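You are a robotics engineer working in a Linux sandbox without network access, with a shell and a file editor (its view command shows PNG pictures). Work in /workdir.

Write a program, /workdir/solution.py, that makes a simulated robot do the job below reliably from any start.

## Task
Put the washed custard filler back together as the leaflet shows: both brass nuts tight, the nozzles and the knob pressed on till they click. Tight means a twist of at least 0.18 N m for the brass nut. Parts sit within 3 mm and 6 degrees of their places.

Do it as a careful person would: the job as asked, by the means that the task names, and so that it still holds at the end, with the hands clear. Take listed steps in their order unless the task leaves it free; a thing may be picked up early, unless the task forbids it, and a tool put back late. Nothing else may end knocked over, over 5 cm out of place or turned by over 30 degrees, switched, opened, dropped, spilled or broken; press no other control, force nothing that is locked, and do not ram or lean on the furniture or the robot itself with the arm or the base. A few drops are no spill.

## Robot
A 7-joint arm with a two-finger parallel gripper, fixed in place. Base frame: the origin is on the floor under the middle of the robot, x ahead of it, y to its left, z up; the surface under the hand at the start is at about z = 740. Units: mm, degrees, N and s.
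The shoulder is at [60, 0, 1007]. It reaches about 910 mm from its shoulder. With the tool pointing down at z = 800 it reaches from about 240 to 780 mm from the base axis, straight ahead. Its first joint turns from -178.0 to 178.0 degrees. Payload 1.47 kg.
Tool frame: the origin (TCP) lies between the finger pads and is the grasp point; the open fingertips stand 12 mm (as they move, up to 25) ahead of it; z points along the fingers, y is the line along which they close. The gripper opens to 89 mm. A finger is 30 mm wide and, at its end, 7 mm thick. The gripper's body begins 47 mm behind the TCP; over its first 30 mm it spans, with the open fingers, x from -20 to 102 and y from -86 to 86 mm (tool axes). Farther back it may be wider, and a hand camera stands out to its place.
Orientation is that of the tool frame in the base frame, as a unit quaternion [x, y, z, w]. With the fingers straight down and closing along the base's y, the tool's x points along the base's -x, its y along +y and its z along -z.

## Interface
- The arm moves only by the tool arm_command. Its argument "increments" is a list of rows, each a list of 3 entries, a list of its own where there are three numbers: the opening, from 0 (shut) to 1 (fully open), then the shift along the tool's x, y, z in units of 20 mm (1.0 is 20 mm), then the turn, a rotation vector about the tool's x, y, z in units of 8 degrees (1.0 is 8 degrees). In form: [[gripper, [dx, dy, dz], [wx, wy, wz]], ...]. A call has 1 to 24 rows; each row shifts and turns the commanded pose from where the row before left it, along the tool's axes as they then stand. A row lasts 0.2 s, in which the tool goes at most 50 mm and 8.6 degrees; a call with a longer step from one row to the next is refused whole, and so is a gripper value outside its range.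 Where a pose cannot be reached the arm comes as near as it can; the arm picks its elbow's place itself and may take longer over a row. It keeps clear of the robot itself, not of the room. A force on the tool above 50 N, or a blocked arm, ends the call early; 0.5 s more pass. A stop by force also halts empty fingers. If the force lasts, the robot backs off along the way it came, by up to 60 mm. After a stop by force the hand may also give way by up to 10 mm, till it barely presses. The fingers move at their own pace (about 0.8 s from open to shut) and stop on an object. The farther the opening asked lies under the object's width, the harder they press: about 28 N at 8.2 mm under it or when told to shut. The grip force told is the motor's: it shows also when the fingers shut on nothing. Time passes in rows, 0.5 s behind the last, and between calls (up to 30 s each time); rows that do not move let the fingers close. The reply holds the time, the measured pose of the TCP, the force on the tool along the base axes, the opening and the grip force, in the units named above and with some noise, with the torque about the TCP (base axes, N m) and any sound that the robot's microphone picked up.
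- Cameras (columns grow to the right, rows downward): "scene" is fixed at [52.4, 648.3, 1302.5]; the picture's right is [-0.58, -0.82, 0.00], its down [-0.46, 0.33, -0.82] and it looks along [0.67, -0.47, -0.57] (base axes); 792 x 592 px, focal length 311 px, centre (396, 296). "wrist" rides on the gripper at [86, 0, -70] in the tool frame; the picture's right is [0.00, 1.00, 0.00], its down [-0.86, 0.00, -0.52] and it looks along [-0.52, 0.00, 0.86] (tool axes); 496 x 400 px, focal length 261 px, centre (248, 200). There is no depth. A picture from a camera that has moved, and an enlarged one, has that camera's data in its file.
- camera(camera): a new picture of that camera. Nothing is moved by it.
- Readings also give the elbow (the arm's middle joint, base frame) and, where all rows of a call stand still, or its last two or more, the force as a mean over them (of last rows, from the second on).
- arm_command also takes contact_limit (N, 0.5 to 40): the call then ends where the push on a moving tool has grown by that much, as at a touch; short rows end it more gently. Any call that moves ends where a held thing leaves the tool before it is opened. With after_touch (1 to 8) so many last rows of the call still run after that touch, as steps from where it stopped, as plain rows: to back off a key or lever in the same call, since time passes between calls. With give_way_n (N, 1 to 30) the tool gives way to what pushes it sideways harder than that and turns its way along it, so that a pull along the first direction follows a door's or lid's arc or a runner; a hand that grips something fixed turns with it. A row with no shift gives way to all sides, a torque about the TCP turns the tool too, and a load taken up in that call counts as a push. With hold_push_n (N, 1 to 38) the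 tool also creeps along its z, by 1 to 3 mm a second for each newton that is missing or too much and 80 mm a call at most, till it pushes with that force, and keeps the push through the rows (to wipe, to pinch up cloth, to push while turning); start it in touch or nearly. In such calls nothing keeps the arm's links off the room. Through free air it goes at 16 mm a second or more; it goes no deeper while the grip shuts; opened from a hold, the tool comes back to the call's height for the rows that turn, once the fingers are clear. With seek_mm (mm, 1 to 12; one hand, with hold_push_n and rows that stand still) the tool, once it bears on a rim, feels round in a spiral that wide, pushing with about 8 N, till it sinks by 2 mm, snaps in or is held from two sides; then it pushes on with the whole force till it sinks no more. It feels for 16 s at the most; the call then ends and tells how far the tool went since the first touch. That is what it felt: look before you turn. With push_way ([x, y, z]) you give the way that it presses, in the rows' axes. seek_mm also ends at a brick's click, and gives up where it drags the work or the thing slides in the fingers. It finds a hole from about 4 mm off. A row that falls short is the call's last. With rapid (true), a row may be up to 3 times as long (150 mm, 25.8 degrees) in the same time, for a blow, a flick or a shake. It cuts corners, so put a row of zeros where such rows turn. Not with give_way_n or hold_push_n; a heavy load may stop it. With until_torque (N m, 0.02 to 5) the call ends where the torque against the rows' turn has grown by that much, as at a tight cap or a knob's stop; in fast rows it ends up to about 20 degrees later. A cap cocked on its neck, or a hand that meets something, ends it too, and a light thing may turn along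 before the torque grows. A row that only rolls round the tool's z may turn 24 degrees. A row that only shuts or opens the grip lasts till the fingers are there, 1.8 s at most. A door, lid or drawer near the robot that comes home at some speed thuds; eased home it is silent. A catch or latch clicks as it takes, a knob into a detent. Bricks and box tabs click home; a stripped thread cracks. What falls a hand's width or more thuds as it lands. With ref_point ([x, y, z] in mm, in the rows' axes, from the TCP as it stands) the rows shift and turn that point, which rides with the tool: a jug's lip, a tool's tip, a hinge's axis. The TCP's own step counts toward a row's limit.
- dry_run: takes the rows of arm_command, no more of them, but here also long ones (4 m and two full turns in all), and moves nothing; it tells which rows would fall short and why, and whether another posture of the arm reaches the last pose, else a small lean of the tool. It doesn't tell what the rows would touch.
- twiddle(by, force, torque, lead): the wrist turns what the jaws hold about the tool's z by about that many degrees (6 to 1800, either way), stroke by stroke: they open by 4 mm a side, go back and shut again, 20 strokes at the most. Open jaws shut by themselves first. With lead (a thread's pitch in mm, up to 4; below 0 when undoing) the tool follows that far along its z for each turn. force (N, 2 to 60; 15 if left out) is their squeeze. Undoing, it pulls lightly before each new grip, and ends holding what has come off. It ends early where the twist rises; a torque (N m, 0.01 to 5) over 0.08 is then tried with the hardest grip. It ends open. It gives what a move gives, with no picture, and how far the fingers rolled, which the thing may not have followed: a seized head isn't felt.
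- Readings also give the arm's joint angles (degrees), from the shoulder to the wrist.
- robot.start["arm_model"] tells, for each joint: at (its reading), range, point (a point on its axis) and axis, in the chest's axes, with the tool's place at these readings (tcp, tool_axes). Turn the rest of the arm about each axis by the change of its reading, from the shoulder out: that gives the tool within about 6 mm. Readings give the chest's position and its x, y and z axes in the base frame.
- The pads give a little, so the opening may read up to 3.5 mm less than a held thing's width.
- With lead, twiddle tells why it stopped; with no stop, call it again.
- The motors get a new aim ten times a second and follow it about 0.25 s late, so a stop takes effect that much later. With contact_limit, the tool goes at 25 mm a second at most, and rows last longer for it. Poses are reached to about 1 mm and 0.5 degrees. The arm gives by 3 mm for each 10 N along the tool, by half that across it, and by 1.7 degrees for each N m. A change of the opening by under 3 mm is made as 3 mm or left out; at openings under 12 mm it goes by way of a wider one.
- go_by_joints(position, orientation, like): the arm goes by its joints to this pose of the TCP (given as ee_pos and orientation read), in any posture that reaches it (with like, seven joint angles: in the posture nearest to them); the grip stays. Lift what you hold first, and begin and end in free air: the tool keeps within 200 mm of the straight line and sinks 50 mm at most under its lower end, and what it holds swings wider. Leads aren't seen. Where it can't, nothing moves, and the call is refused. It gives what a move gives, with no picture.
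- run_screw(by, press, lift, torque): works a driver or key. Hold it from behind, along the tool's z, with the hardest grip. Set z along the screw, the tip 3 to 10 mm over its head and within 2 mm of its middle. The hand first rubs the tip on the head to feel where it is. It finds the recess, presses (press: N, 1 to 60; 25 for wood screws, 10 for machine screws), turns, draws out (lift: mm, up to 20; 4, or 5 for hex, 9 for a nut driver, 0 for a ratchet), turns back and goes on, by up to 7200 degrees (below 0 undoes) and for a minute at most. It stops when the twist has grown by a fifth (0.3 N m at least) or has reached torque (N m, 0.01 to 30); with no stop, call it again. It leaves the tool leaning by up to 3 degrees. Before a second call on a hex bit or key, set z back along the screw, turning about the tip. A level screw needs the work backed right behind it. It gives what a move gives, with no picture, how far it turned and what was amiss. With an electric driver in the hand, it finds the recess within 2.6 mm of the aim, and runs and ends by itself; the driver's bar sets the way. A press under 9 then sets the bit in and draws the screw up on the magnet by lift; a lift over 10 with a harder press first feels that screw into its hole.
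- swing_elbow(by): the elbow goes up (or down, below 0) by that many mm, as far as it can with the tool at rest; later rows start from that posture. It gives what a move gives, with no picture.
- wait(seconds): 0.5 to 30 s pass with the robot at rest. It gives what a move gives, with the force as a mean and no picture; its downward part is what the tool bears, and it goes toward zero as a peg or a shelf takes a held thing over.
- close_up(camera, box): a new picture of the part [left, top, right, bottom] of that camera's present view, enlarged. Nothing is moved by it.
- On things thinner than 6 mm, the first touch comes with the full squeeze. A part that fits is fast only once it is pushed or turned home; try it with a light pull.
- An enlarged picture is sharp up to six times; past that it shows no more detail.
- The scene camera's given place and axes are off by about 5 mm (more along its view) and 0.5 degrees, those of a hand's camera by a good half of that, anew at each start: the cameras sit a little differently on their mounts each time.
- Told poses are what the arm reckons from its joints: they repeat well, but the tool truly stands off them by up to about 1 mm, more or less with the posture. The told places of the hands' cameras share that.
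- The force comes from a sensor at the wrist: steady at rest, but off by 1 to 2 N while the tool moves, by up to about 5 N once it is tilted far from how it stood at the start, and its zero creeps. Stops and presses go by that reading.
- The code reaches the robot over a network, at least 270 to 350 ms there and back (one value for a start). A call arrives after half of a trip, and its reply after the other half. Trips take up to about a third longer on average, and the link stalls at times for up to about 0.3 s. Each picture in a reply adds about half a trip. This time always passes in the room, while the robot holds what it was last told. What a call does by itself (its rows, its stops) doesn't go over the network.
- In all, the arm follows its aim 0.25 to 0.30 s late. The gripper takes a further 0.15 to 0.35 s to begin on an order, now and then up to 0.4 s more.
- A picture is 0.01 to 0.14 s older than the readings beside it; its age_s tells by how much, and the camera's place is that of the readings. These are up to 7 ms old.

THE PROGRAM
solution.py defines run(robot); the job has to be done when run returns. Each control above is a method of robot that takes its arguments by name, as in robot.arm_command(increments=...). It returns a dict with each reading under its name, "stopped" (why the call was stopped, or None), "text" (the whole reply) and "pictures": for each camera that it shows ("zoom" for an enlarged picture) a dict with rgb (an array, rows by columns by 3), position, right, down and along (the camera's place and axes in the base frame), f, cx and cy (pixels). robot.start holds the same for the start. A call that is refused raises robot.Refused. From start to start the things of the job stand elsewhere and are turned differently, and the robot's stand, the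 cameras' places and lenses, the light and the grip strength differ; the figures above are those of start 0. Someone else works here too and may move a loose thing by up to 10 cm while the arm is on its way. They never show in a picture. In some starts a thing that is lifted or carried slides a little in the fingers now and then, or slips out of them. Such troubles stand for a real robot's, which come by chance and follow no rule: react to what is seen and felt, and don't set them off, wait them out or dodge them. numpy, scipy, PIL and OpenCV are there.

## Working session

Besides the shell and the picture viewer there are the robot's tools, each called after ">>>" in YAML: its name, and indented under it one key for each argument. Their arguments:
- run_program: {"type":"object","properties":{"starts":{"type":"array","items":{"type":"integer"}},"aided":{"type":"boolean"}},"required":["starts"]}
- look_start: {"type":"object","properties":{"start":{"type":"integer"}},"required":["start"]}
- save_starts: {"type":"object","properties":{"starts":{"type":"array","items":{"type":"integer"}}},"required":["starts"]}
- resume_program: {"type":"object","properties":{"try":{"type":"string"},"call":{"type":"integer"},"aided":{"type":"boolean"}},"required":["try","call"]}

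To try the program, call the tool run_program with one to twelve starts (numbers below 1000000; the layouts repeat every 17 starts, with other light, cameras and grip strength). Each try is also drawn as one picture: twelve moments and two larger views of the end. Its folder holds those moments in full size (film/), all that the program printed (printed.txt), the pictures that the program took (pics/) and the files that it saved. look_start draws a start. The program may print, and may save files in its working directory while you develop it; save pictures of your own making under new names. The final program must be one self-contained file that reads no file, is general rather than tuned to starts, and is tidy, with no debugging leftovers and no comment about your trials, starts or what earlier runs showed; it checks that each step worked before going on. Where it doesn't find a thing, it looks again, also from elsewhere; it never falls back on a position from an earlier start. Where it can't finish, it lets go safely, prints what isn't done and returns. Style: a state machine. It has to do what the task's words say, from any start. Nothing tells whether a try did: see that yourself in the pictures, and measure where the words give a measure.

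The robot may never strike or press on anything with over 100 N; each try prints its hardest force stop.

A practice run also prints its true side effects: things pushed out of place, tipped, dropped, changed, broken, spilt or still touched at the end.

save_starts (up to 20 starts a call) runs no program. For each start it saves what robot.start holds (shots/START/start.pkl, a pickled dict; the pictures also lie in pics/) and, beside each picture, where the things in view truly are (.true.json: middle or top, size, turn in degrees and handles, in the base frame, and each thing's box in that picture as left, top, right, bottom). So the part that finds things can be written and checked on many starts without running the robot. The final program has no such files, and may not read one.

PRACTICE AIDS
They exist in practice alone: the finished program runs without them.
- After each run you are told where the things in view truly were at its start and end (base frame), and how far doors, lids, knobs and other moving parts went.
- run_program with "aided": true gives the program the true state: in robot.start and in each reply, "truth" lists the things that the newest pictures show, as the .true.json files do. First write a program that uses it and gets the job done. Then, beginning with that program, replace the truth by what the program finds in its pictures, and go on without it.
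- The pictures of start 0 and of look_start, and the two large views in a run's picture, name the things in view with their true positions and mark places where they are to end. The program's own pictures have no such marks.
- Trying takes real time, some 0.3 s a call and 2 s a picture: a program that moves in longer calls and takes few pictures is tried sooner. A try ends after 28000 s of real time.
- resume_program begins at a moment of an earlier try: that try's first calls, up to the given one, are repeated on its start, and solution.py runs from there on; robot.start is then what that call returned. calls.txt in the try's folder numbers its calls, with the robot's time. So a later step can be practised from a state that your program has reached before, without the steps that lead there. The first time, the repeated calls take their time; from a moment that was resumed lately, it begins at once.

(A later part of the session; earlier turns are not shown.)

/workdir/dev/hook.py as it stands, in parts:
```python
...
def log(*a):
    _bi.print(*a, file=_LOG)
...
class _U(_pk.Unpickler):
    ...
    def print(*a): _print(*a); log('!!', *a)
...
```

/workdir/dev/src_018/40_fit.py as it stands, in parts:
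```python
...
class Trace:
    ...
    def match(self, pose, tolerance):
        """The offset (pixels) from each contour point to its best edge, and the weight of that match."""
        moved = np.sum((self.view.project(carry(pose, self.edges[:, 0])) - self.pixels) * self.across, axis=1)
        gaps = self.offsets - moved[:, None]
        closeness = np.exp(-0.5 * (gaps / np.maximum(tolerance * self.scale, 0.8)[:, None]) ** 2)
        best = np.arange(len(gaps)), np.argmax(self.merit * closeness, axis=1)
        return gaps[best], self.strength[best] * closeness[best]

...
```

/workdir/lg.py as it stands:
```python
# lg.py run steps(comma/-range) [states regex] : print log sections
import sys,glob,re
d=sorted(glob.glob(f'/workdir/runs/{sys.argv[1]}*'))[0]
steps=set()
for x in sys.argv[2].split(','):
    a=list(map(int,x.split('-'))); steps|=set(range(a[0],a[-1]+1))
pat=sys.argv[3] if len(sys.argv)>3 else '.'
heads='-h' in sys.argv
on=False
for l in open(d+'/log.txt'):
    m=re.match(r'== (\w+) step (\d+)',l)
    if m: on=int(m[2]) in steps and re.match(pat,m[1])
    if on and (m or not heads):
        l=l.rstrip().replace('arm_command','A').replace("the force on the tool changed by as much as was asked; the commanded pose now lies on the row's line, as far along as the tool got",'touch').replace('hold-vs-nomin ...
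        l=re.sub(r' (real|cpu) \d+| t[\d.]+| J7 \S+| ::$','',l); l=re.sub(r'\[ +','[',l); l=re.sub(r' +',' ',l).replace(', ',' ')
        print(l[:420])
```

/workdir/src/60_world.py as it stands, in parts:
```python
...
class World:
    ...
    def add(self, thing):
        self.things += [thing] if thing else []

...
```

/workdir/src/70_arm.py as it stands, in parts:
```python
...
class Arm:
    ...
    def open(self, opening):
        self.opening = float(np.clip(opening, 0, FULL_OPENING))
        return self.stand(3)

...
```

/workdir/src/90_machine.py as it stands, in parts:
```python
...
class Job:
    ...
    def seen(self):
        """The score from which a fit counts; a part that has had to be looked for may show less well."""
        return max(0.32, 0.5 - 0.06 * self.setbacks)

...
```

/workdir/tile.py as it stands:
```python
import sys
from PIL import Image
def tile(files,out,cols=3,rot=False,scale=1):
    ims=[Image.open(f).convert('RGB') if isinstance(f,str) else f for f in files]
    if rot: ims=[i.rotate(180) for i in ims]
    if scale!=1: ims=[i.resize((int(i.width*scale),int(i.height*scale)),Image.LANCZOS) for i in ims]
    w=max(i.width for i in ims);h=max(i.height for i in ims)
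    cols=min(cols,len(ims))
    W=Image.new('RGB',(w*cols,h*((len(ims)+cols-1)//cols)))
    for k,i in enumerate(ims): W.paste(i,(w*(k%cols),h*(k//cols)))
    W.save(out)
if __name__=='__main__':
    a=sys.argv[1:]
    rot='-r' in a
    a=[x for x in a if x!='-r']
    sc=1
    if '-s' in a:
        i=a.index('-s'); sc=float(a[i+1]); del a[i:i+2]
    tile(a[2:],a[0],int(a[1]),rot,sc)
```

>>> run_program:
  starts: [26,40,42,50]

```text
start 26: the program ran to its end; ended at 985 s after 561 calls; force stops 0; side effects: none; picture: runs/020_start26/film.png
truly, at the start (base frame, mm): custard filler base middle [458.0, 340.0, 809.0], turned -48.0 degrees; wear plate middle [82.0, 494.0, 756.0], turned -45.0 degrees; pump gasket middle [145.0, 558.0, 755.0], turned -45.0 degrees; pump cover middle [209.0, 621.0, 765.0], turned -45.0 degrees; pump housing middle [333.0, 483.0, 752.0], turned -41.0 degrees; lobe rotor middle [392.0, 534.0, 751.0], turned -45.0 degrees; lobe rotor middle [302.0, 373.0, 751.0], turned -113.0 degrees; hopper middle [666.0, 105.0, 792.0], turned 10.0 degrees; follower plate middle [771.0, 109.0, 769.0], turned 32.0 degrees; hopper lid middle [647.0, -24.0, 757.0], turned -140.0 degrees; drip tray middle [555.0, 52.0, 750.0], turned 43.0 degrees; brass nut middle [225.0, 320.0, 747.0], turned -162.0 degrees; filling nozzle middle [467.0, 138.0, 747.0], turned -43.0 degrees; brass nut middle [309.0, 285.0, 747.0], turned -106.0 degrees; filling nozzle middle [508.0, 100.0, 747.0], turned -53.0 degrees; dose knob middle [325.0, 219.0, 749.0], turned 18.0 degrees
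truly, at the end (base frame, mm): custard filler base middle [458.0, 340.0, 809.0], turned -48.0 degrees; wear plate middle [461.0, 343.0, 823.0], turned 132.0 degrees; pump gasket middle [461.0, 344.0, 852.0], turned 132.0 degrees; pump cover middle [462.0, 344.0, 866.0], turned -48.0 degrees; pump housing middle [457.0, 339.0, 838.0], turned -48.0 degrees; hopper middle [462.0, 344.0, 922.0], turned 5.0 degrees; hopper lid middle [463.0, 344.0, 992.0], turned -96.0 degrees; drip tray middle [410.0, 296.0, 764.0], turned -48.0 degrees; brass nut middle [422.0, 386.0, 876.0], turned -166.0 degrees; filling nozzle middle [433.0, 277.0, 839.0], turned -47.0 degrees; brass nut middle [500.0, 300.0, 876.0], turned -168.0 degrees; filling nozzle middle [393.0, 322.0, 838.0], turned -48.0 degrees; dose knob middle [549.0, 348.0, 830.0], turned 17.0 degrees; hopper stand middle [647.0, 261.0, 749.0], turned 123.0 degrees
dose knob, take_stock: not all parts are to be seen
drip tray, lift: it slipped out of the fingers
wear plate, carry: stopped in row 4: the held thing left the tool; the commanded pose is now the measured one
filling nozzle, find_base: the base has moved
filling nozzle, find_base: the base has moved
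filling nozzle, find_base: the base has moved
filling nozzle, verify: it is not on its seat
filling nozzle, approach: it is not where it was
hopper, choose: it is not to be seen
hopper, pick: the fingers missed it
hopper, align: it has shifted
The custard filler is assembled.
left 0 t 985.2 real 2187 cpu 168

start 40: the program ran to its end; ended at 655 s after 355 calls; force stops 0; side effects: none; picture: runs/020_start40/film.png
truly, at the start (base frame, mm): custard filler base middle [473.0, 276.0, 809.0], turned 134.0 degrees; wear plate middle [138.0, 484.0, 756.0], turned -46.0 degrees; pump gasket middle [203.0, 546.0, 755.0], turned -46.0 degrees; pump cover middle [197.0, 678.0, 759.0], turned -48.0 degrees; pump housing middle [362.0, 458.0, 752.0], turned -65.0 degrees; lobe rotor middle [246.0, 372.0, 751.0], turned 70.0 degrees; lobe rotor middle [309.0, 326.0, 751.0], turned 76.0 degrees; hopper middle [777.0, 307.0, 800.0], turned 52.0 degrees; follower plate middle [650.0, 395.0, 769.0], turned -135.0 degrees; hopper lid middle [703.0, -60.0, 757.0], turned 120.0 degrees; drip tray middle [582.0, 21.0, 750.0], turned 31.0 degrees; brass nut middle [320.0, 225.0, 747.0], turned 11.0 degrees; filling nozzle middle [502.0, 132.0, 747.0], turned -26.0 degrees; brass nut middle [187.0, 348.0, 747.0], turned -141.0 degrees; filling nozzle middle [576.0, 112.0, 747.0], turned -49.0 degrees; dose knob middle [362.0, 164.0, 749.0], turned -138.0 degrees
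truly, at the end (base frame, mm): custard filler base middle [473.0, 276.0, 809.0], turned 134.0 degrees; wear plate middle [470.0, 272.0, 823.0], turned 134.0 degrees; pump gasket middle [469.0, 273.0, 852.0], turned 134.0 degrees; pump cover middle [469.0, 273.0, 866.0], turned -46.0 degrees; pump housing middle [474.0, 277.0, 838.0], turned 134.0 degrees; hopper middle [469.0, 273.0, 922.0], turned 82.0 degrees; hopper lid middle [468.0, 273.0, 992.0], turned 150.0 degrees; drip tray middle [520.0, 323.0, 761.0], turned -45.0 degrees; brass nut middle [429.0, 314.0, 876.0], turned 14.0 degrees; filling nozzle middle [495.0, 339.0, 838.0], turned 134.0 degrees; brass nut middle [510.0, 231.0, 876.0], turned 165.0 degrees; filling nozzle middle [537.0, 296.0, 838.0], turned 134.0 degrees; dose knob middle [383.0, 265.0, 830.0], turned -121.0 degrees; hopper stand middle [655.0, 209.0, 749.0], turned 135.0 degrees
The custard filler is assembled.
left 0 t 654.6 real 1554 cpu 75

start 42: the program ran to its end; ended at 1045 s after 612 calls; force stops 0; side effects: none; picture: runs/020_start42/film.png
truly, at the start (base frame, mm): custard filler base middle [409.0, 350.0, 809.0], turned 141.0 degrees; wear plate middle [49.0, 527.0, 756.0], turned -39.0 degrees; pump gasket middle [105.0, 597.0, 755.0], turned -39.0 degrees; pump cover middle [162.0, 667.0, 765.0], turned -39.0 degrees; pump housing middle [293.0, 528.0, 752.0], turned -59.0 degrees; lobe rotor middle [248.0, 391.0, 751.0], turned 110.0 degrees; lobe rotor middle [174.0, 477.0, 751.0], turned -17.0 degrees; hopper middle [745.0, 339.0, 791.0], turned 114.0 degrees; follower plate middle [770.0, 164.0, 769.0], turned 13.0 degrees; hopper lid middle [584.0, 22.0, 757.0], turned 133.0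 degrees; drip tray middle [502.0, 101.0, 750.0], turned 55.0 degrees; brass nut middle [340.0, 203.0, 747.0], turned -45.0 degrees; filling nozzle middle [419.0, 170.0, 747.0], turned -32.0 degrees; brass nut middle [228.0, 309.0, 747.0], turned -63.0 degrees; filling nozzle middle [473.0, 159.0, 747.0], turned -45.0 degrees; dose knob middle [574.0, 440.0, 749.0], turned 66.0 degrees
truly, at the end (base frame, mm): custard filler base middle [409.0, 350.0, 809.0], turned 141.0 degrees; wear plate middle [406.0, 347.0, 823.0], turned 141.0 degrees; pump gasket middle [406.0, 346.0, 852.0], turned 141.0 degrees; pump cover middle [406.0, 346.0, 866.0], turned -39.0 degrees; pump housing middle [410.0, 351.0, 838.0], turned 141.0 degrees; hopper middle [406.0, 346.0, 922.0], turned -110.0 degrees; hopper lid middle [406.0, 345.0, 992.0], turned -175.0 degrees; drip tray middle [450.0, 403.0, 761.0], turned -40.0 degrees; brass nut middle [361.0, 383.0, 876.0], turned 21.0 degrees; filling nozzle middle [423.0, 415.0, 838.0], turned 141.0 degrees; brass nut middle [451.0, 310.0, 876.0], turned 162.0 degrees; filling nozzle middle [470.0, 378.0, 838.0], turned 141.0 degrees; dose knob middle [321.0, 328.0, 830.0], turned 72.0 degrees; hopper stand middle [601.0, 276.0, 749.0], turned 153.0 degrees
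dose knob, take_stock: not all parts are to be seen
dose knob, sweep: the arm fell short
dose knob, sweep: it found no way there; nothing moved
brass nut, pick: it is not where it was
hopper, choose: it is not to be seen
hopper, sweep: the arm fell short
hopper, sweep: it found no way there; nothing moved
hopper, pick: the fingers met something
hopper, approach: the arm was stopped
hopper, approach: the arm was stopped
The custard filler is assembled.
left 0 t 1045.0 real 1962 cpu 159

start 50: the program ran to its end; ended at 861 s after 490 calls; force stops 0; side effects: none; picture: runs/020_start50/film.png
truly, at the start (base frame, mm): custard filler base middle [337.0, 387.0, 809.0], turned -43.0 degrees; wear plate middle [-30.0, 547.0, 756.0], turned -44.0 degrees; pump gasket middle [33.0, 612.0, 755.0], turned -44.0 degrees; pump cover middle [95.0, 676.0, 765.0], turned -44.0 degrees; pump housing middle [229.0, 555.0, 752.0], turned -33.0 degrees; lobe rotor middle [184.0, 426.0, 751.0], turned 157.0 degrees; lobe rotor middle [106.0, 455.0, 751.0], turned 54.0 degrees; hopper middle [556.0, 411.0, 791.0], turned -22.0 degrees; follower plate middle [569.0, 177.0, 769.0], turned -132.0 degrees; hopper lid middle [536.0, 15.0, 757.0], turned 135.0 degrees; drip tray middle [437.0, 83.0, 750.0], turned 46.0 degrees; brass nut middle [164.0, 349.0, 747.0], turned 35.0 degrees; filling nozzle middle [333.0, 195.0, 747.0], turned -65.0 degrees; brass nut middle [423.0, 229.0, 747.0], turned -29.0 degrees; filling nozzle middle [393.0, 134.0, 747.0], turned -64.0 degrees; dose knob middle [655.0, 270.0, 749.0], turned -82.0 degrees
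truly, at the end (base frame, mm): custard filler base middle [337.0, 387.0, 809.0], turned -43.0 degrees; wear plate middle [340.0, 391.0, 823.0], turned -43.0 degrees; pump gasket middle [340.0, 390.0, 852.0], turned -43.0 degrees; pump cover middle [340.0, 390.0, 866.0], turned -43.0 degrees; pump housing middle [336.0, 385.0, 838.0], turned -43.0 degrees; hopper middle [340.0, 390.0, 922.0], turned -120.0 degrees; hopper lid middle [341.0, 390.0, 992.0], turned -162.0 degrees; brass nut middle [298.0, 430.0, 876.0], turned 46.0 degrees; dose knob middle [427.0, 402.0, 830.0], turned -66.0 degrees; hopper stand middle [497.0, 271.0, 749.0], turned 142.0 degrees; leaflet middle [328.0, 711.0, 873.0], turned -44.0 degrees
dose knob, take_stock: not all parts are to be seen
hopper, choose: it is not to be seen
hopper, search: it is not to be seen
hopper, align: it has shifted
The custard filler is assembled.
left 0 t 861.3 real 1678 cpu 175
```

```bash
cd /workdir; python3 lg.py 020_start26 1 | cut -c1-260
```

```text
== choose step 1 drip tray call 112
== approach step 1 drip tray call 112
 #114 A[12] p[573.8 33.9 853.0] F[0.3 0.3 -0.3] T[-0.03 0.03 0.01] w20.0 g0.0
 fit TRAY v[115] score 0.78 n241 at [556.03 52.72 749.86] moved [-0.48 -0.37 0.25] [-0.3 0.06 0.09]
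 fit TRAY v[115] score 0.82 n240 at [556.02 52.68 749.99] moved [-0.48 -0.41 0.61] [-1.09 -0.14 0.15]
 fit TRAY v[115] score 0.82 n239 at [556.02 52.68 750. ] moved [-0.48 -0.41 0.62] [-1.1 -0.13 0.16]
 #116 A[3] p[573.3 33.2 797.9] F[0.4 0.1 -0.4] T[-0.01 0.06 0.01] w20.0 g0.0
== pick step 1 drip tray call 116
 fit TRAY v[117] score 0.64 n230 at [556.11 52.61 749.91] moved [0.08 -0.12 0.3 ] [-0.11 0.01 0. ]
 fit TRAY v[117] score 0.72 n178 at [556.44 52.53 750.57] moved [0.41 -0.19 0.71] [0.11 -0.02 -0.01]
 fit TRAY v[117] score 0.71 n229 at [555.63 52.3 750.16] moved [-0.4 -0.42 0.3 ] [-0.67 -1.61 -0.08]
 #118 A[6] {cl: 5} p[574.3 33.5 773.4] F[0.0 0.1 0.0] T[0.01 -0.01 0.02] w20.0 g0.1
 #119 A[3] p[574.3 33.6 773.5] F[0.36 0.17 -0.22] T[-0.02 0.04 0.01] w2.8 g21.9
== lift step 1 drip tray call 119 H [-0.07 0. 0.13] [0. 0. 0.] to-seat [277.86 -55.46 -9.07] [-0.86 0.43 90.53]
 #120 A[4] p[574.1 33.3 813.9] F[0.3 0.2 -0.5] T[-0.04 0.03 0.0] w0.0 g20.0 :: row 4: the held thing left the tool; the commanded pose is now the measured one
!! drip tray lift: it slipped out of the fingers
== recover step 1 drip tray call 120 H [-0.07 0. 0.13] [0. 0. 0.] to-seat [277.92 -55.48 31.33] [-0.86 0.43 90.53]
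 #121 A[1] p[574.1 33.2 813.8] F[0.15 0.21 -0.42] T[-0.02 0.01 0.0] w0.0 g19.9
 #122 A[3] p[574.1 33.2 813.8] F[0.15 0.2 -0.42] T[-0.03 0.01 0.0] w20.0 g0.1
 #123 A[4] p[574.2 33.0 893.6] F[0.5 0.1 -0.6] T[0.0 0.06 -0.01] w20.0 g0.0
== search step 1 drip tray call 123
 #125 A[10] p[523.3 -4.1 960.0] F[0.8 0.1 -0.4] T[-0.03 0.06 0.0] w88.4 g0.0
 #128 A[4] p[512.1 101.7 959.8] F[0.6 -0.1 -0.4] T[0.02 0.0 0.04] w88.4 g0.1
 fit TRAY v[126 129] score 0.65 n469 at [557.55 51. 749.33] moved [-0.89 1.15 -0.28] [-0.02 -0.03 -0.66]
 fit TRAY v[126 129] score 0.71 n394 at [557.63 50.88 747.33] moved [-0.81 1.04 -5.58] [-0.64 -2.13 -0.16]
 fit TRAY v[126 129] score 0.65 n469 at [557.55 51. 749.33] moved [0.35 0.88 -0.28] [-0.02 -0.03 -0.89]
 fit TRAY v[126 129] score 0.70 n394 at [557.86 50.61 749.25] moved [0.66 0.49 -8.48] [2.5 5.1 -1.02]
 fit TRAY v[126 129] score 0.56 n356 at [557.99 50.42 754.99] moved [0.42 -0.37 -0.17] [0.01 0.01 0.71]
 fit TRAY v[126 129] score 0.82 n340 at [557.51 50.59 747.28] moved [-0.06 -0.2 -7.88] [0.12 -6.27 0.47]
 fit TRAY v[126 129] score 0.65 n471 at [557.55 50.99 749.33] moved [-0.37 0.79 -0.28] [-0.02 -0.03 0.26]
 fit TRAY v[126 129] score 0.60 n469 at [557.54 50.82 748.21] moved [-0.38 0.62 -18.32] [-11.39 -10.01 0.55]
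 fit TRAY v[126 129] score 0.65 n471 at [557.55 50.99 749.33] moved [1.13 1.61 -0.28] [-0.02 -0.03 0.16]
 fit TRAY v[126 129] score 0.59 n440 at [558.33 51.15 750.82] moved [1.91 1.77 -18.37] [6.64 -0.91 -0.95]
 fit TRAY v[126 129] score 0.65 n469 at [557.55 50.99 749.33] moved [1.37 1.01 -0.28] [-0.02 -0.03 0.45]
 fit TRAY v[126 129] score 0.47 n465 at [555.76 52.1 760.44] moved [-0.41 2.11 -2.92] [2.94 -1.3 0.56]
 fit TRAY v[126 129] score 0.41 n356 at [557.76 49.69 762.01] moved [0.3 0.78 -0.07] [0.05 -0.01 -0.5 ]
 fit TRAY v[126 129] score 0.68 n353 at [557.7 50.42 748.79] moved [0.23 1.5 -13.29] [-8.96 -4.79 0.19]
 fit TRAY v[126 129] score 0.65 n471 at [557.55 51. 749.33] moved [0.19 1.18 -0.28] [-0.02 -0.03 -0.57]
 fit TRAY v[126 129] score 0.60 n469 at [557.52 50.75 747.94] moved [0.16 0.93 -15.61] [1.05 -3.82 -1.41]
 fit TRAY v[126 129] score 0.47 n355 at [557.57 50.66 759.99] moved [0.96 -1.37 -0.08] [0.05 0.02 0.47]
 fit TRAY v[126 129] score 0.68 n356 at [557.4 51.08 750.91] moved [0.79 -0.95 -9.16] [8.61 6.51 0.17]
 fit TRAY v[126 129] score 0.42 n354 at [556.19 51.66 762.68] moved [1.3 0.2 -0.12] [-0.04 -0.07 0.99]
 fit TRAY v[126 129] score 0.61 n354 at [555.28 52.49 760.46] moved [0.38 1.03 -2.34] [-1.27 -5.48 0.4 ]
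== choose step 1 drip tray call 129
== approach step 1 drip tray call 129
 #131 A[10] p[575.2 31.1 851.4] F[0.3 0.2 -0.3] T[-0.02 0.03 0.0] w20.0 g0.0
 fit TRAY v[132] score 0.75 n236 at [556.89 51.22 749.76] moved [-0.66 0.23 0.15] [-0.11 -0.08 0.17]
 fit TRAY v[132] score 0.81 n186 at [558.23 51.37 752.26] moved [0.68 0.38 2.93] [-0.77 -2.06 -0.04]
 fit TRAY v[132] score 0.82 n234 at [556.78 51.05 750.11] moved [-0.77 0.05 0.77] [-1.06 -0.06 0.24]
 #133 A[3] p[574.2 32.0 797.8] F[0.5 0.2 -0.4] T[-0.02 0.06 0.01] w20.0 g0.2
== pick step 1 drip tray call 133
 fit TRAY v[134] score 0.65 n231 at [556.94 50.77 750.03] moved [0.16 -0.28 0.42] [0.04 0.08 -0.09]
 fit TRAY v[134] score 0.79 n177 at [557.13 50.73 750.56] moved [0.35 -0.32 0.45] [0.91 0.17 -0.03]
 fit TRAY v[134] score 0.72 n230 at [557.09 50.91 750.46] moved [0.31 -0.14 0.35] [0.16 -0.87 -0.1 ]
 #135 A[6] {cl: 5} p[575.3 31.7 773.7] F[-0.2 0.1 0.0] T[0.01 -0.05 0.04] w20.0 g0.1
 #136 A[3] p[575.2 31.7 773.7] F[-0.04 -0.04 -0.23] T[0.0 -0.01 0.02] w2.8 g21.9
== lift step 1 drip tray call 136 H [-0.3 0. 0.36] [0. 0. 0.] to-seat [-279.75 56.21 -8.99] [0.63 -0.53 90.38]
 #137 A[4] p[574.7 31.5 813.5] F[0.2 0.1 -1.1] T[-0.03 0.02 0.0] w2.8 g22.2
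 fit TRAY v[138] score 0.75 n142 at [556.5 49.56 790.3 ] moved [0.08 -0.42 -0.13] [0.08 -0.32 0.2 ]
 fit TRAY v[138] score 0.75 n141 at [556.45 49.57 790.18] moved [0.04 -0.41 -0.25] [0.13 -0.32 0.18]
== carry step 1 drip tray call 138 H [-0.55 0.3 0.42] [-0.16 0.29 -0.2 ] to-seat [-280.43 56.95 30.74] [0.56 -0.23 90.6 ]
 #140 A[24] p[390.0 277.1 835.7] F[0.4 0.2 -0.6] T[-0.03 0.06 0.01] w2.8 g22.1
 #141 A[2] p[389.8 276.7 806.9] F[0.1 0.0 -0.9] T[0.0 0.02 0.01] w2.8 g22.0
== align step 1 drip tray call 141 H [-0.55 0.3 0.42] [-0.16 0.29 -0.2 ] to-seat [0.18 -0.16 23.66] [0.11 0.1 0.01]
 fit TRAY v[142] score 0.72 n140 at [409.48 295.02 783.94] moved [0.06 -0.07 -0.1 ] [0.09 -0.2 -0.1 ]
 fit TRAY v[142] score 0.71 n166 at [408.62 293.5 785.83] moved [-0.8 -1.59 1.79] [0.61 -0.13 -0.64]
 fit BASE v[143] score 0.49 n168 at [458.76 340.34 808.85] moved [0.68 0.55 0.06] [-0. -0.02 -0.25]
 fit BASE v[143] score 0.50 n168 at [459.02 340.32 808.83] moved [0.94 0.53 0.03] [-0.01 -0.03 -0.49]
 #144 A[3] {cl: 12} p[390.4 277.8 792.8] F[0.2 0.2 -0.7] T[-0.02 0.04 0.01] w2.8 g22.3
== insert step 1 drip tray call 144 H [-0.53 0.39 0.62] [0.05 0.36 -0.1 ] to-seat [0.09 -0.43 9.47] [-0.18 0.1 -0.25]
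 #145 A[3] {cl: 6} p[391.1 277.7 785.6] F[-0.6 -0.2 2.5] T[0.1 -0.08 0.04] w3.6 g22.6 :: row 3: touch
== release step 1 drip tray call 145 H [-0.53 0.39 0.62] [0.05 0.36 -0.1 ] to-seat [-0.43 -1.15 2.53] [-0.75 -0.02 -0.35]
 #146 A[3] p[391.0 277.7 784.7] F[0.04 0.16 0.07] T[-0.03 0.01 0.01] w20.0 g0.1
 #147 A[4] p[391.5 277.8 864.8] F[0.1 0.2 -0.6] T[-0.02 0.02 0.0] w20.0 g0.1
== verify step 1 drip tray call 147
 fit TRAY v[148] score 0.81 n228 at [410.92 295.76 760.15] moved [1.43 0.2 -0.12] [-0.03 -0.01 -0.42]
 fit TRAY v[148] score 0.78 n191 at [410.74 293. 768.59] moved [1.25 -2.56 8.31] [-1.29 -3.74 0.03]
== next_step step 1 drip tray call 148
```

```bash
cd /workdir; python3 lg.py 020_start26 10-11 '(?!search|find_base)' | cut -c1-230; grep -c . runs/020_start26/log.txt
```

```text
== choose step 10 filling nozzle call 327
== approach step 10 filling nozzle call 327
 #329 A[10] p[520.3 109.2 847.3] F[0.2 0.5 -0.6] T[-0.06 0.02 0.01] w31.6 g0.0
 fit NOZZLE v[330] score 0.74 n277 at [508.43 100.16 746.46] moved [-1.09 -1.15 -0.01] [-0. 0.01 0.11]
 fit NOZZLE v[330] score 0.74 n277 at [508.35 100.12 746.15] moved [-1.16 -1.2 -0.49] [0.12 -0.08 0.11]
 fit NOZZLE v[330] score 0.74 n277 at [508.35 100.12 746.15] moved [-1.16 -1.2 -0.49] [0.12 -0.09 0.11]
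 #331 A[3] p[519.4 108.1 792.8] F[0.3 0.7 -0.6] T[-0.09 0.02 0.01] w31.6 g0.0
== pick step 10 filling nozzle call 331
 fit NOZZLE v[332] score 0.73 n277 at [508.14 100.16 746.49] moved [-0.28 -0. 0.02] [-0.01 -0. 0.01]
 fit NOZZLE v[332] score 0.74 n277 at [508.25 100.24 746.43] moved [-0.18 0.08 -0.04] [0.56 -1. -0.05]
 fit NOZZLE v[332] score 0.75 n277 at [508.26 100.25 746.44] moved [-0.17 0.09 -0.02] [0.56 -1.01 -0.05]
 #333 A[6] {cl: 5} p[520.6 109.2 767.3] F[0.0 0.6 -0.7] T[-0.07 -0.01 0.01] w31.6 g0.1
 #334 A[3] p[521.0 109.1 767.4] F[0.27 0.54 -0.7] T[-0.06 0.02 0.01] w17.6 g24.3
== lift step 10 filling nozzle call 334 H [0.26 0. 0.4 ] [0. 0. 0.] to-seat [244.55 -86.52 66.62] [5.06 -5.41 0.42]
 #335 A[4] p[520.5 108.7 806.7] F[0.2 0.5 -0.7] T[-0.06 0.02 0.01] w17.6 g24.7
 fit NOZZLE v[336] score 0.78 n232 at [507.16 98.39 785.75] moved [-1.11 -0.85 0.02] [0.38 -1.05 -0.37]
 fit NOZZLE v[336] score 0.79 n234 at [507.51 98.61 786.14] moved [-0.75 -0.64 0.41] [0.09 -1.78 -0.55]
== carry step 10 filling nozzle call 336 H [-1.48 -0. -0.09] [-0.36 1.07 0.34] to-seat [244.7 -46.63 68.04] [6.18 -5.74 0.81]
 #338 A[10] p[384.8 313.1 855.4] F[0.4 0.5 -0.8] T[-0.06 0.07 0.01] w17.6 g24.9
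== align step 10 filling nozzle call 338 H [-1.48 -0. -0.09] [-0.36 1.07 0.34] to-seat [0.19 -0.23 31.39] [0.1 0.05 0.13]
 fit NOZZLE v[339] score 0.74 n233 at [371.02 299.96 836.78] moved [-0.05 -0.07 0.01] [-0.27 0.12 0.18]
 fit NOZZLE v[339] score 0.75 n231 at [370.95 299.89 836.7 ] moved [-0.12 -0.14 -0.07] [-0.45 0.09 0.19]
 fit BASE v[340] score 0.35 n30 at [458.09 340.34 808.79] moved [-0.22 0.24 0.05] [-0. -0.01 0.05]
 fit BASE v[340] score 0.38 n34 at [460.36 342.53 808.73] moved [2.05 2.43 0. ] [0. -0. 3.07]
 fit HOUSING v[341] score 0.49 n16 at [456.87 339. 837.78] moved [0.09 -0.11 0.01] [-0. 0. -0.]
 fit HOUSING v[341] score 0.00 n0 at [454. 339.59 837.77] moved [-2.79 0.49 -0. ] [0. -0. -0.2]
 #342 A[3] {cl: 12} p[396.2 322.9 855.4] F[0.6 0.5 -0.8] T[-0.07 0.09 0.02] w17.6 g24.6
== insert step 10 filling nozzle call 342 H [-1.48 -0.08 -0.01] [-0.48 0.79 0.16] to-seat [0.74 -0.61 16.42] [-0.18 0.18 0.24]
 #343 A[5] {cl: 6} p[402.9 330.0 855.7] F[0.0 1.0 -0.5] T[-0.06 0.05 0.02] w17.6 g24.6 :: row 5: touch
== press_on step 10 filling nozzle call 343 H [-1.48 -0.08 -0.01] [-0.48 0.79 0.16] to-seat [0.01 -0.39 6.67] [-0.14 0.18 0.13]
 #344 A[10] {'hold_push_n': 12 'push_way': [1.0 0.0 -0.01]} p[407.1 333.9 855.9] F[-7.14 -7.0 4.09] T[-0.17 0.11 -0.02] w17.6 g24.7 :: heard: snap
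 #345 A[6] {'hold_push_n': 1 'push_way': [1.0 0.0 -0.01]} p[407.0 333.8 855.8] F[-1.78 -0.97 0.23] T[-0.08 0.06 -0.01] w17.6 g25.0
== release step 10 filling nozzle call 345 H [-1.48 -0.08 -0.01] [-0.48 0.79 0.16] to-seat [0.01 -0.39 1.12] [-0.28 0.18 0.2 ]
 #346 A[3] p[408.1 334.1 855.8] F[-0.36 0.29 -0.46] T[-0.09 0.02 0.02] w31.6 g0.1
 #347 A[4] p[407.7 334.8 935.6] F[0.0 0.4 -0.7] T[-0.07 0.01 0.01] w31.6 g0.1
== verify step 10 filling nozzle call 347
 fit NOZZLE v[348] score 0.74 n163 at [393.87 321.57 837.15] moved [0.37 0.06 -0.05] [0.02 -0.04 -0.23]
 fit NOZZLE v[348] score 0.74 n165 at [392.98 320.79 835.34] moved [-0.53 -0.71 -1.86] [-0.35 0.01 -0.24]
== next_step step 10 filling nozzle call 348
== choose step 11 filling nozzle call 348
== approach step 11 filling nozzle call 348
 #350 A[9] p[477.4 149.6 846.8] F[0.2 0.4 -0.4] T[-0.05 0.01 0.01] w31.6 g0.0
 fit NOZZLE v[351] score 0.77 n277 at [467.56 138.25 746.47] moved [-1.07 -1.37 0. ] [0.01 -0. -0.02]
 fit NOZZLE v[351] score 0.77 n277 at [467.6 138.3 746.53] moved [-1.03 -1.32 -0.08] [0.25 0.04 0.01]
 fit NOZZLE v[351] score 0.77 n277 at [467.61 138.3 746.53] moved [-1.03 -1.32 -0.07] [0.25 0.04 0.01]
 #352 A[3] p[476.9 148.2 792.0] F[0.3 0.6 -0.7] T[-0.07 0.02 0.01] w31.6 g0.2
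== pick step 11 filling nozzle call 352
 fit NOZZLE v[353] score 0.69 n276 at [467.37 137.66 746.48] moved [-0.19 -0.59 0.01] [0.06 -0.06 0.02]
 fit NOZZLE v[353] score 0.72 n276 at [467.57 137.89 746.37] moved [0.01 -0.36 -0.1 ] [0.89 -0.78 -0.01]
 fit NOZZLE v[353] score 0.72 n276 at [467.57 137.89 746.37] moved [0.01 -0.36 -0.1 ] [0.89 -0.78 -0.01]
 #354 A[6] {cl: 5} p[478.7 149.6 766.7] F[0.3 0.4 -0.6] T[-0.04 0.02 0.02] w31.6 g0.1
 #355 A[3] p[478.8 149.6 766.8] F[0.22 0.58 -0.55] T[-0.07 0.02 0.01] w17.6 g25.1
== lift step 11 filling nozzle call 355 H [-0.58 0. -0.3 ] [0. 0. 0.] to-seat [122.7 -86.44 71.2 ] [5.46 4.79 -0.34]
 #356 A[4] p[478.9 149.6 807.2] F[0.1 0.6 -0.8] T[-0.07 0.0 0.01] w17.6 g25.0
 fit NOZZLE v[357] score 0.74 n233 at [467.78 136.9 786.56] moved [-0.08 -0.63 -0.16] [0.57 -0.87 0.19]
 fit NOZZLE v[357] score 0.75 n233 at [467.69 136.8 786.26] moved [-0.17 -0.73 -0.45] [0.5 -1.26 0.13]
== carry step 11 filling nozzle call 357 H [-1.45 0.22 -0.52] [-0.23 1.01 -0.22] to-seat [123.05 -45.68 71.11] [6.58 5.07 -0.15]
 #359 A[8] p[425.8 270.3 855.5] F[0.2 0.5 -0.7] T[-0.07 0.04 0.0] w17.6 g25.5
== align step 11 filling nozzle call 359 H [-1.45 0.22 -0.52] [-0.23 1.01 -0.22] to-seat [-0.21 0.29 30.06] [0.19 -0.16 -0.06]
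 fit NOZZLE v[360] score 0.75 n234 at [411.96 256.73 836.89] moved [-0.17 -0.1 -0.09] [-0.17 0.02 -0.07]
 fit NOZZLE v[360] score 0.76 n232 at [411.69 256.5 836.57] moved [-0.43 -0.33 -0.41] [-0.4 0.03 -0.08]
 fit BASE v[361] score 0.27 n31 at [458.38 339.73 808.86] moved [0.28 -0.6 0.07] [0.01 0. -0.06]
 fit BASE v[361] score 0.21 n32 at [452.91 342.29 808.8 ] moved [-5.19 1.95 0.01] [-0. 0. -2.77]
== recover step 11 filling nozzle call 368 H [-1.59 0.17 -0.39] [-0.35 0.88 -0.15] to-seat [-76.61 201.88 -10.54] [27.05 3.32 -0.79]
 #369 A[1] p[400.6 350.4 1048.3] F[0.28 0.55 -0.64] T[-0.01 -0.04 0.02] w17.6 g25.1
 #370 A[1] p[400.4 350.7 1068.7] F[0.1 0.7 -0.9] T[-0.02 -0.08 0.02] w17.6 g24.9
 fit NOZZLE v[371] score 0.70 n234 at [395.18 344.28 1043.43] moved [0.15 0.08 0.11] [-0.1 -0.06 -0.04]
 fit NOZZLE v[371] score 0.70 n233 at [395.24 344.33 1043.62] moved [0.2 0.12 0.3 ] [-0.18 -0.21 -0.16]
== carry step 11 filling nozzle call 371 H [-1.39 0.17 -0.41] [-0.46 0.85 -0.16] to-seat [-76.52 222.17 -11. ] [27.03 3.3 -0.66]
 #373 A[12] p[425.8 270.7 856.1] F[0.2 0.7 -0.7] T[-0.1 0.04 0.01] w17.6 g24.6
== align step 11 filling nozzle call 373 H [-1.39 0.17 -0.41] [-0.46 0.85 -0.16] to-seat [0. -0.07 31.43] [0.2 -0.23 0.37]
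 fit NOZZLE v[374] score 0.76 n234 at [411.73 256.85 837.62] moved [-0.24 -0.05 -0.1 ] [-0.04 -0.07 -0.18]
 fit NOZZLE v[374] score 0.78 n232 at [411.46 256.63 837.28] moved [-0.51 -0.28 -0.43] [-0.18 -0.04 -0.19]
 fit BASE v[375] score 0.11 n32 at [459. 341.21 808.78] moved [0.03 -0.03 0.01] [0.01 0. -0.04]
 fit BASE v[375] score 0.20 n30 at [456.18 344.37 808.77] moved [-2.78 3.13 0. ] [-0.02 0.01 0.9 ]
== recover step 11 filling nozzle call 382 H [-1.61 0.08 -0.32] [-0.54 0.87 0.02] to-seat [-86.35 201.84 -11.28] [26.86 3.73 -0.6 ]
 #383 A[1] p[395.5 356.9 1048.5] F[0.43 0.62 -0.67] T[-0.03 -0.02 0.02] w17.6 g25.1
 #384 A[1] p[394.9 356.8 1068.5] F[0.4 0.8 -0.7] T[-0.05 -0.03 0.02] w17.6 g24.9
 fit NOZZLE v[385] score 0.70 n234 at [389.59 349.96 1043.26] moved [0.14 0.01 0.06] [-0.11 -0.01 0.08]
 fit NOZZLE v[385] score 0.71 n233 at [389.61 349.97 1043.33] moved [0.17 0.02 0.14] [-0.16 -0.07 0.02]
== carry step 11 filling nozzle call 385 H [-1.47 0.13 -0.3 ] [-0.57 0.8 -0.09] to-seat [-85.88 221.76 -11.16] [26.79 3.82 -0.52]
 #387 A[12] p[426.4 269.6 856.1] F[0.3 0.8 -0.7] T[-0.12 0.06 0.01] w17.6 g24.7
== align step 11 filling nozzle call 387 H [-1.47 0.13 -0.3 ] [-0.57 0.8 -0.09] to-seat [0.36 -0.18 31.83] [-0.26 0.21 0.01]
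 fit NOZZLE v[388] score 0.75 n234 at [412.21 255.98 837.81] moved [-0.23 -0.06 -0.09] [-0.05 -0.03 -0.22]
 fit NOZZLE v[388] score 0.77 n214 at [411.87 255.7 837.4 ] moved [-0.57 -0.34 -0.5 ] [-0.17 0.13 -0.2 ]
 fit BASE v[389] score 0.09 n32 at [458.98 341.07 808.77] moved [-0.1 0.16 -0.01] [0. 0. -0.03]
 fit BASE v[389] score 0.31 n36 at [460.45 343.15 808.78] moved [1.38 2.24 0. ] [-0. -0. 2.4]
== recover step 11 filling nozzle call 396 H [-1.67 0.07 -0.21] [-0.63 0.78 0.13] to-seat [-93.15 202.67 -10.56] [26.77 4.66 -0.7 ]
 #397 A[1] p[389.6 362.2 1049.2] F[0.61 0.46 -0.6] T[-0.01 0.0 0.05] w17.6 g24.9
 #398 A[1] p[389.5 362.0 1069.1] F[0.6 0.6 -0.7] T[-0.02 0.01 0.04] w17.6 g24.8
 fit NOZZLE v[399] score 0.71 n234 at [384.06 354.91 1043.53] moved [0.14 0.01 0.09] [-0.15 -0.08 0.07]
 fit NOZZLE v[399] score 0.72 n232 at [384.09 354.93 1043.65] moved [0.18 0.04 0.21] [-0.22 -0.19 -0. ]
== carry step 11 filling nozzle call 399 H [-1.52 0.09 -0.22] [-0.74 0.73 -0.01] to-seat [-92.89 222.22 -10.14] [26.73 4.76 -0.54]
 #401 A[12] p[426.2 271.0 856.7] F[0.4 0.6 -0.8] T[-0.09 0.07 0.01] w17.6 g25.1
== align step 11 filling nozzle call 401 H [-1.52 0.09 -0.22] [-0.74 0.73 -0.01] to-seat [-0.38 0.38 30.98] [0.14 0.2 0.17]
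 fit NOZZLE v[402] score 0.76 n232 at [411.98 257.76 837.95] moved [-0.2 -0.04 -0.09] [-0.04 -0.04 -0.17]
 fit NOZZLE v[402] score 0.77 n214 at [411.65 257.48 837.55] moved [-0.53 -0.32 -0.49] [-0.15 0.11 -0.15]
 fit BASE v[403] score 0.12 n32 at [458.96 341.05 808.72] moved [-0. -0.01 0.01] [0. 0. -0.04]
 fit BASE v[403] score 0.45 n46 at [462.2 344.63 808.68] moved [3.23 3.57 -0.02] [-0.01 0. 0.2 ]
 fit HOUSING v[404] score 0.09 n15 at [461.17 343.66 837.68] moved [0.06 0.07 -0.01] [0. -0. 0.01]
 fit HOUSING v[404] score 0.28 n40 at [457.33 340.07 837.69] moved [-3.79 -3.52 0. ] [-0. 0. -2.22]
 #405 A[4] {cl: 12} p[440.9 283.8 856.2] F[0.1 -1.1 -0.5] T[-0.12 0.09 -0.01] w17.6 g25.2
== insert step 11 filling nozzle call 405 H [-1.7 0.02 -0.13] [-0.8 0.73 0.16] to-seat [0.42 -0.22 16.61] [0.04 -0.18 0.18]
 #406 A[5] {cl: 6} p[443.8 287.2 856.3] F[1.4 0.7 -1.4] T[-0.07 0.08 -0.01] w17.6 g25.0 :: row 4: touch
 #407 A[4] {cl: 6} p[444.8 287.6 856.3] F[-0.5 0.4 0.2] T[-0.07 0.12 0.02] w17.6 g25.0 :: row 3: touch
 #408 A[6] {'hold_push_n': 9 'push_way': [1.0 0.0 -0.01] 'seek_mm': 5} p[447.5 290.1 856.5] F[-4.47 -3.77 1.24] T[-0.13 0.09 0.02] w17.6 g25.5 :: the tool went since the first touch: [1.9 1.6 0.1] | heard: snap | row 6: it sank an
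== press_on step 11 filling nozzle call 408 H [-1.7 0.02 -0.13] [-0.8 0.73 0.16] to-seat [0.15 -0.1 7.7 ] [-0.62 -0.32 -0.32]
 #409 A[6] {'hold_push_n': 1 'push_way': [1.0 0.0 -0.01]} p[447.5 290.1 856.5] F[-0.88 -0.47 -0.09] T[-0.1 0.12 0.01] w17.6 g25.7
== release step 11 filling nozzle call 409 H [-1.7 0.02 -0.13] [-0.8 0.73 0.16] to-seat [0.15 -0.1 7.7 ] [-0.62 -0.32 -0.32]
 #410 A[3] p[447.5 290.1 856.5] F[0.56 0.6 -0.75] T[-0.09 0.1 0.01] w31.6 g0.0
 #411 A[4] p[448.1 289.5 936.4] F[0.4 1.0 -1.0] T[-0.13 0.09 0.01] w31.6 g0.1
== verify step 11 filling nozzle call 411
 fit NOZZLE v[412] score 0.48 n153 at [441.47 284.72 837.84] moved [2.98 2.86 0.02] [-0.01 0.01 0.14]
 fit NOZZLE v[412] score 0.48 n163 at [440.71 283.92 837.93] moved [2.22 2.06 0.1 ] [-3.93 1.54 0.17]
!! filling nozzle verify: it is not on its seat
== recover step 11 filling nozzle call 412
 #413 A[1] p[448.6 289.8 936.2] F[0.54 0.67 -0.86] T[-0.1 0.1 0.01] w31.6 g0.1
 #414 A[3] p[448.6 289.8 936.2] F[0.56 0.65 -0.87] T[-0.06 0.09 0.01] w31.6 g0.1
 #415 A[4] p[448.9 290.0 1016.7] F[0.4 0.6 -0.8] T[-0.07 0.08 0.01] w31.6 g0.1
== choose step 11 filling nozzle call 421
== approach step 11 filling nozzle call 421
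 #423 A[24] p[136.4 487.8 960.3] F[1.0 0.6 -0.5] T[-0.1 0.18 -0.01] w31.6 g0.2
 #424 A[5] p[123.8 491.7 847.4] F[0.7 0.9 -0.6] T[-0.14 0.15 0.0] w31.6 g0.1
 fit NOZZLE v[425] score 0.24 n277 at [132.8 499.36 746.49] moved [3.27 -0.04 0.02] [-0.03 -0.02 -4.52]
 fit NOZZLE v[425] score 0.27 n277 at [131.32 497.86 749.28] moved [1.78 -1.54 2.81] [-5.51 2.32 -4.11]
 fit NOZZLE v[425] score 0.29 n298 at [136.6 495.19 739.39] moved [7.06 -4.21 -7.08] [0.48 0.89 -5.38]
!! filling nozzle approach: it is not where it was
== recover step 11 filling nozzle call 425
 #426 A[1] p[123.7 491.7 847.8] F[0.65 0.74 -0.61] T[-0.12 0.15 -0.01] w31.6 g0.1
 #427 A[3] p[123.8 491.7 847.8] F[0.67 0.74 -0.61] T[-0.11 0.14 0.0] w31.6 g0.1
 #428 A[4] p[126.5 495.5 927.0] F[0.6 0.2 -1.1] T[-0.07 0.13 -0.01] w31.6 g0.1
== next_step step 11 filling nozzle call 434
1085
```

```bash
cd /workdir && python3 show.py 020_start26 142 143 148 348 412 361; python3 - <<'EOF'
import glob,re,collections,numpy as np
S=collections.defaultdict(list)
for f in glob.glob('/workdir/runs/0[12]*/log.txt'):
    if f.split('/')[-2][:3] not in('012','015','020'): continue
    st=None;k=0
    for l in open(f):
        m=re.match(r'== (\w+) step (\d+)',l)
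        if m: st=m[1],int(m[2]); seen=set()
        m=re.match(r' +fit (\w+) v\[(\d+)\] score (\S+) n(\d+)',l)
        if m and st[0]=='align' and m[2] not in seen:
            seen.add(m[2])
            if len(seen)>1: S[st[1],m[1]].append((int(m[4]),float(m[3])))
for k in sorted(S): print(k,' '.join(f'{n}/{int(s*100)}' for n,s in sorted(S[k])))
EOF
```

```text
(0, 'BASE') 513/62 563/79 570/69 585/68 590/69 600/77 613/57 687/61
(1, 'BASE') 135/55 142/54 158/55 168/49 169/43 172/40 181/50 181/52
(2, 'BASE') 335/65 337/72 370/72 376/57 382/65 425/56 428/63 430/52
(3, 'BASE') 536/69 556/68 561/70 562/66 615/67 637/67 638/63 641/69
(4, 'BASE') 552/76 556/71 564/66 607/68 625/60 641/71 642/64 643/61
(5, 'BASE') 471/67 473/59 479/64 527/67 528/53 528/54 532/60 539/71
(6, 'BASE') 372/64 420/63 422/67 424/61 425/65 466/51 467/62 472/52
(7, 'BASE') 229/63 248/67 259/68 283/66 335/75 369/74 376/72 377/72
(8, 'BASE') 382/54 400/53 407/57 431/56 464/56 469/62 488/56
(9, 'BASE') 306/73 412/64 465/64 470/63 491/64 514/57 588/60
(10, 'BASE') 30/35 31/37 211/68 220/54 222/62 226/67
(10, 'HOUSING') 0/0 16/49 132/53 133/67 140/60 158/59
(11, 'BASE') 28/36 31/27 32/9 32/11 32/12 32/36 217/67 224/67 480/60 480/69 490/74 533/67
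(11, 'HOUSING') 0/0 0/0 15/9 115/61 119/68
(12, 'BASE') 126/54 245/71 256/63 289/70 337/55 342/68 562/72 590/65 593/64 608/59
(12, 'COVER') 72/73 73/68 76/60 85/64 114/76 359/64
(13, 'BASE') 210/62 254/56 282/67 288/70 289/28 397/61 401/68 433/66
(13, 'HOPPER') 223/73 231/69 237/77 271/79
(13, 'HOUSING') 193/11 301/10 337/79 345/74
(14, 'BASE') 255/66 256/65 271/69 279/72 332/60 396/69 399/53 420/68
(14, 'HOPPER') 171/87 177/83 186/78 190/85
(14, 'HOUSING') 83/28 298/75 300/79 323/74
```

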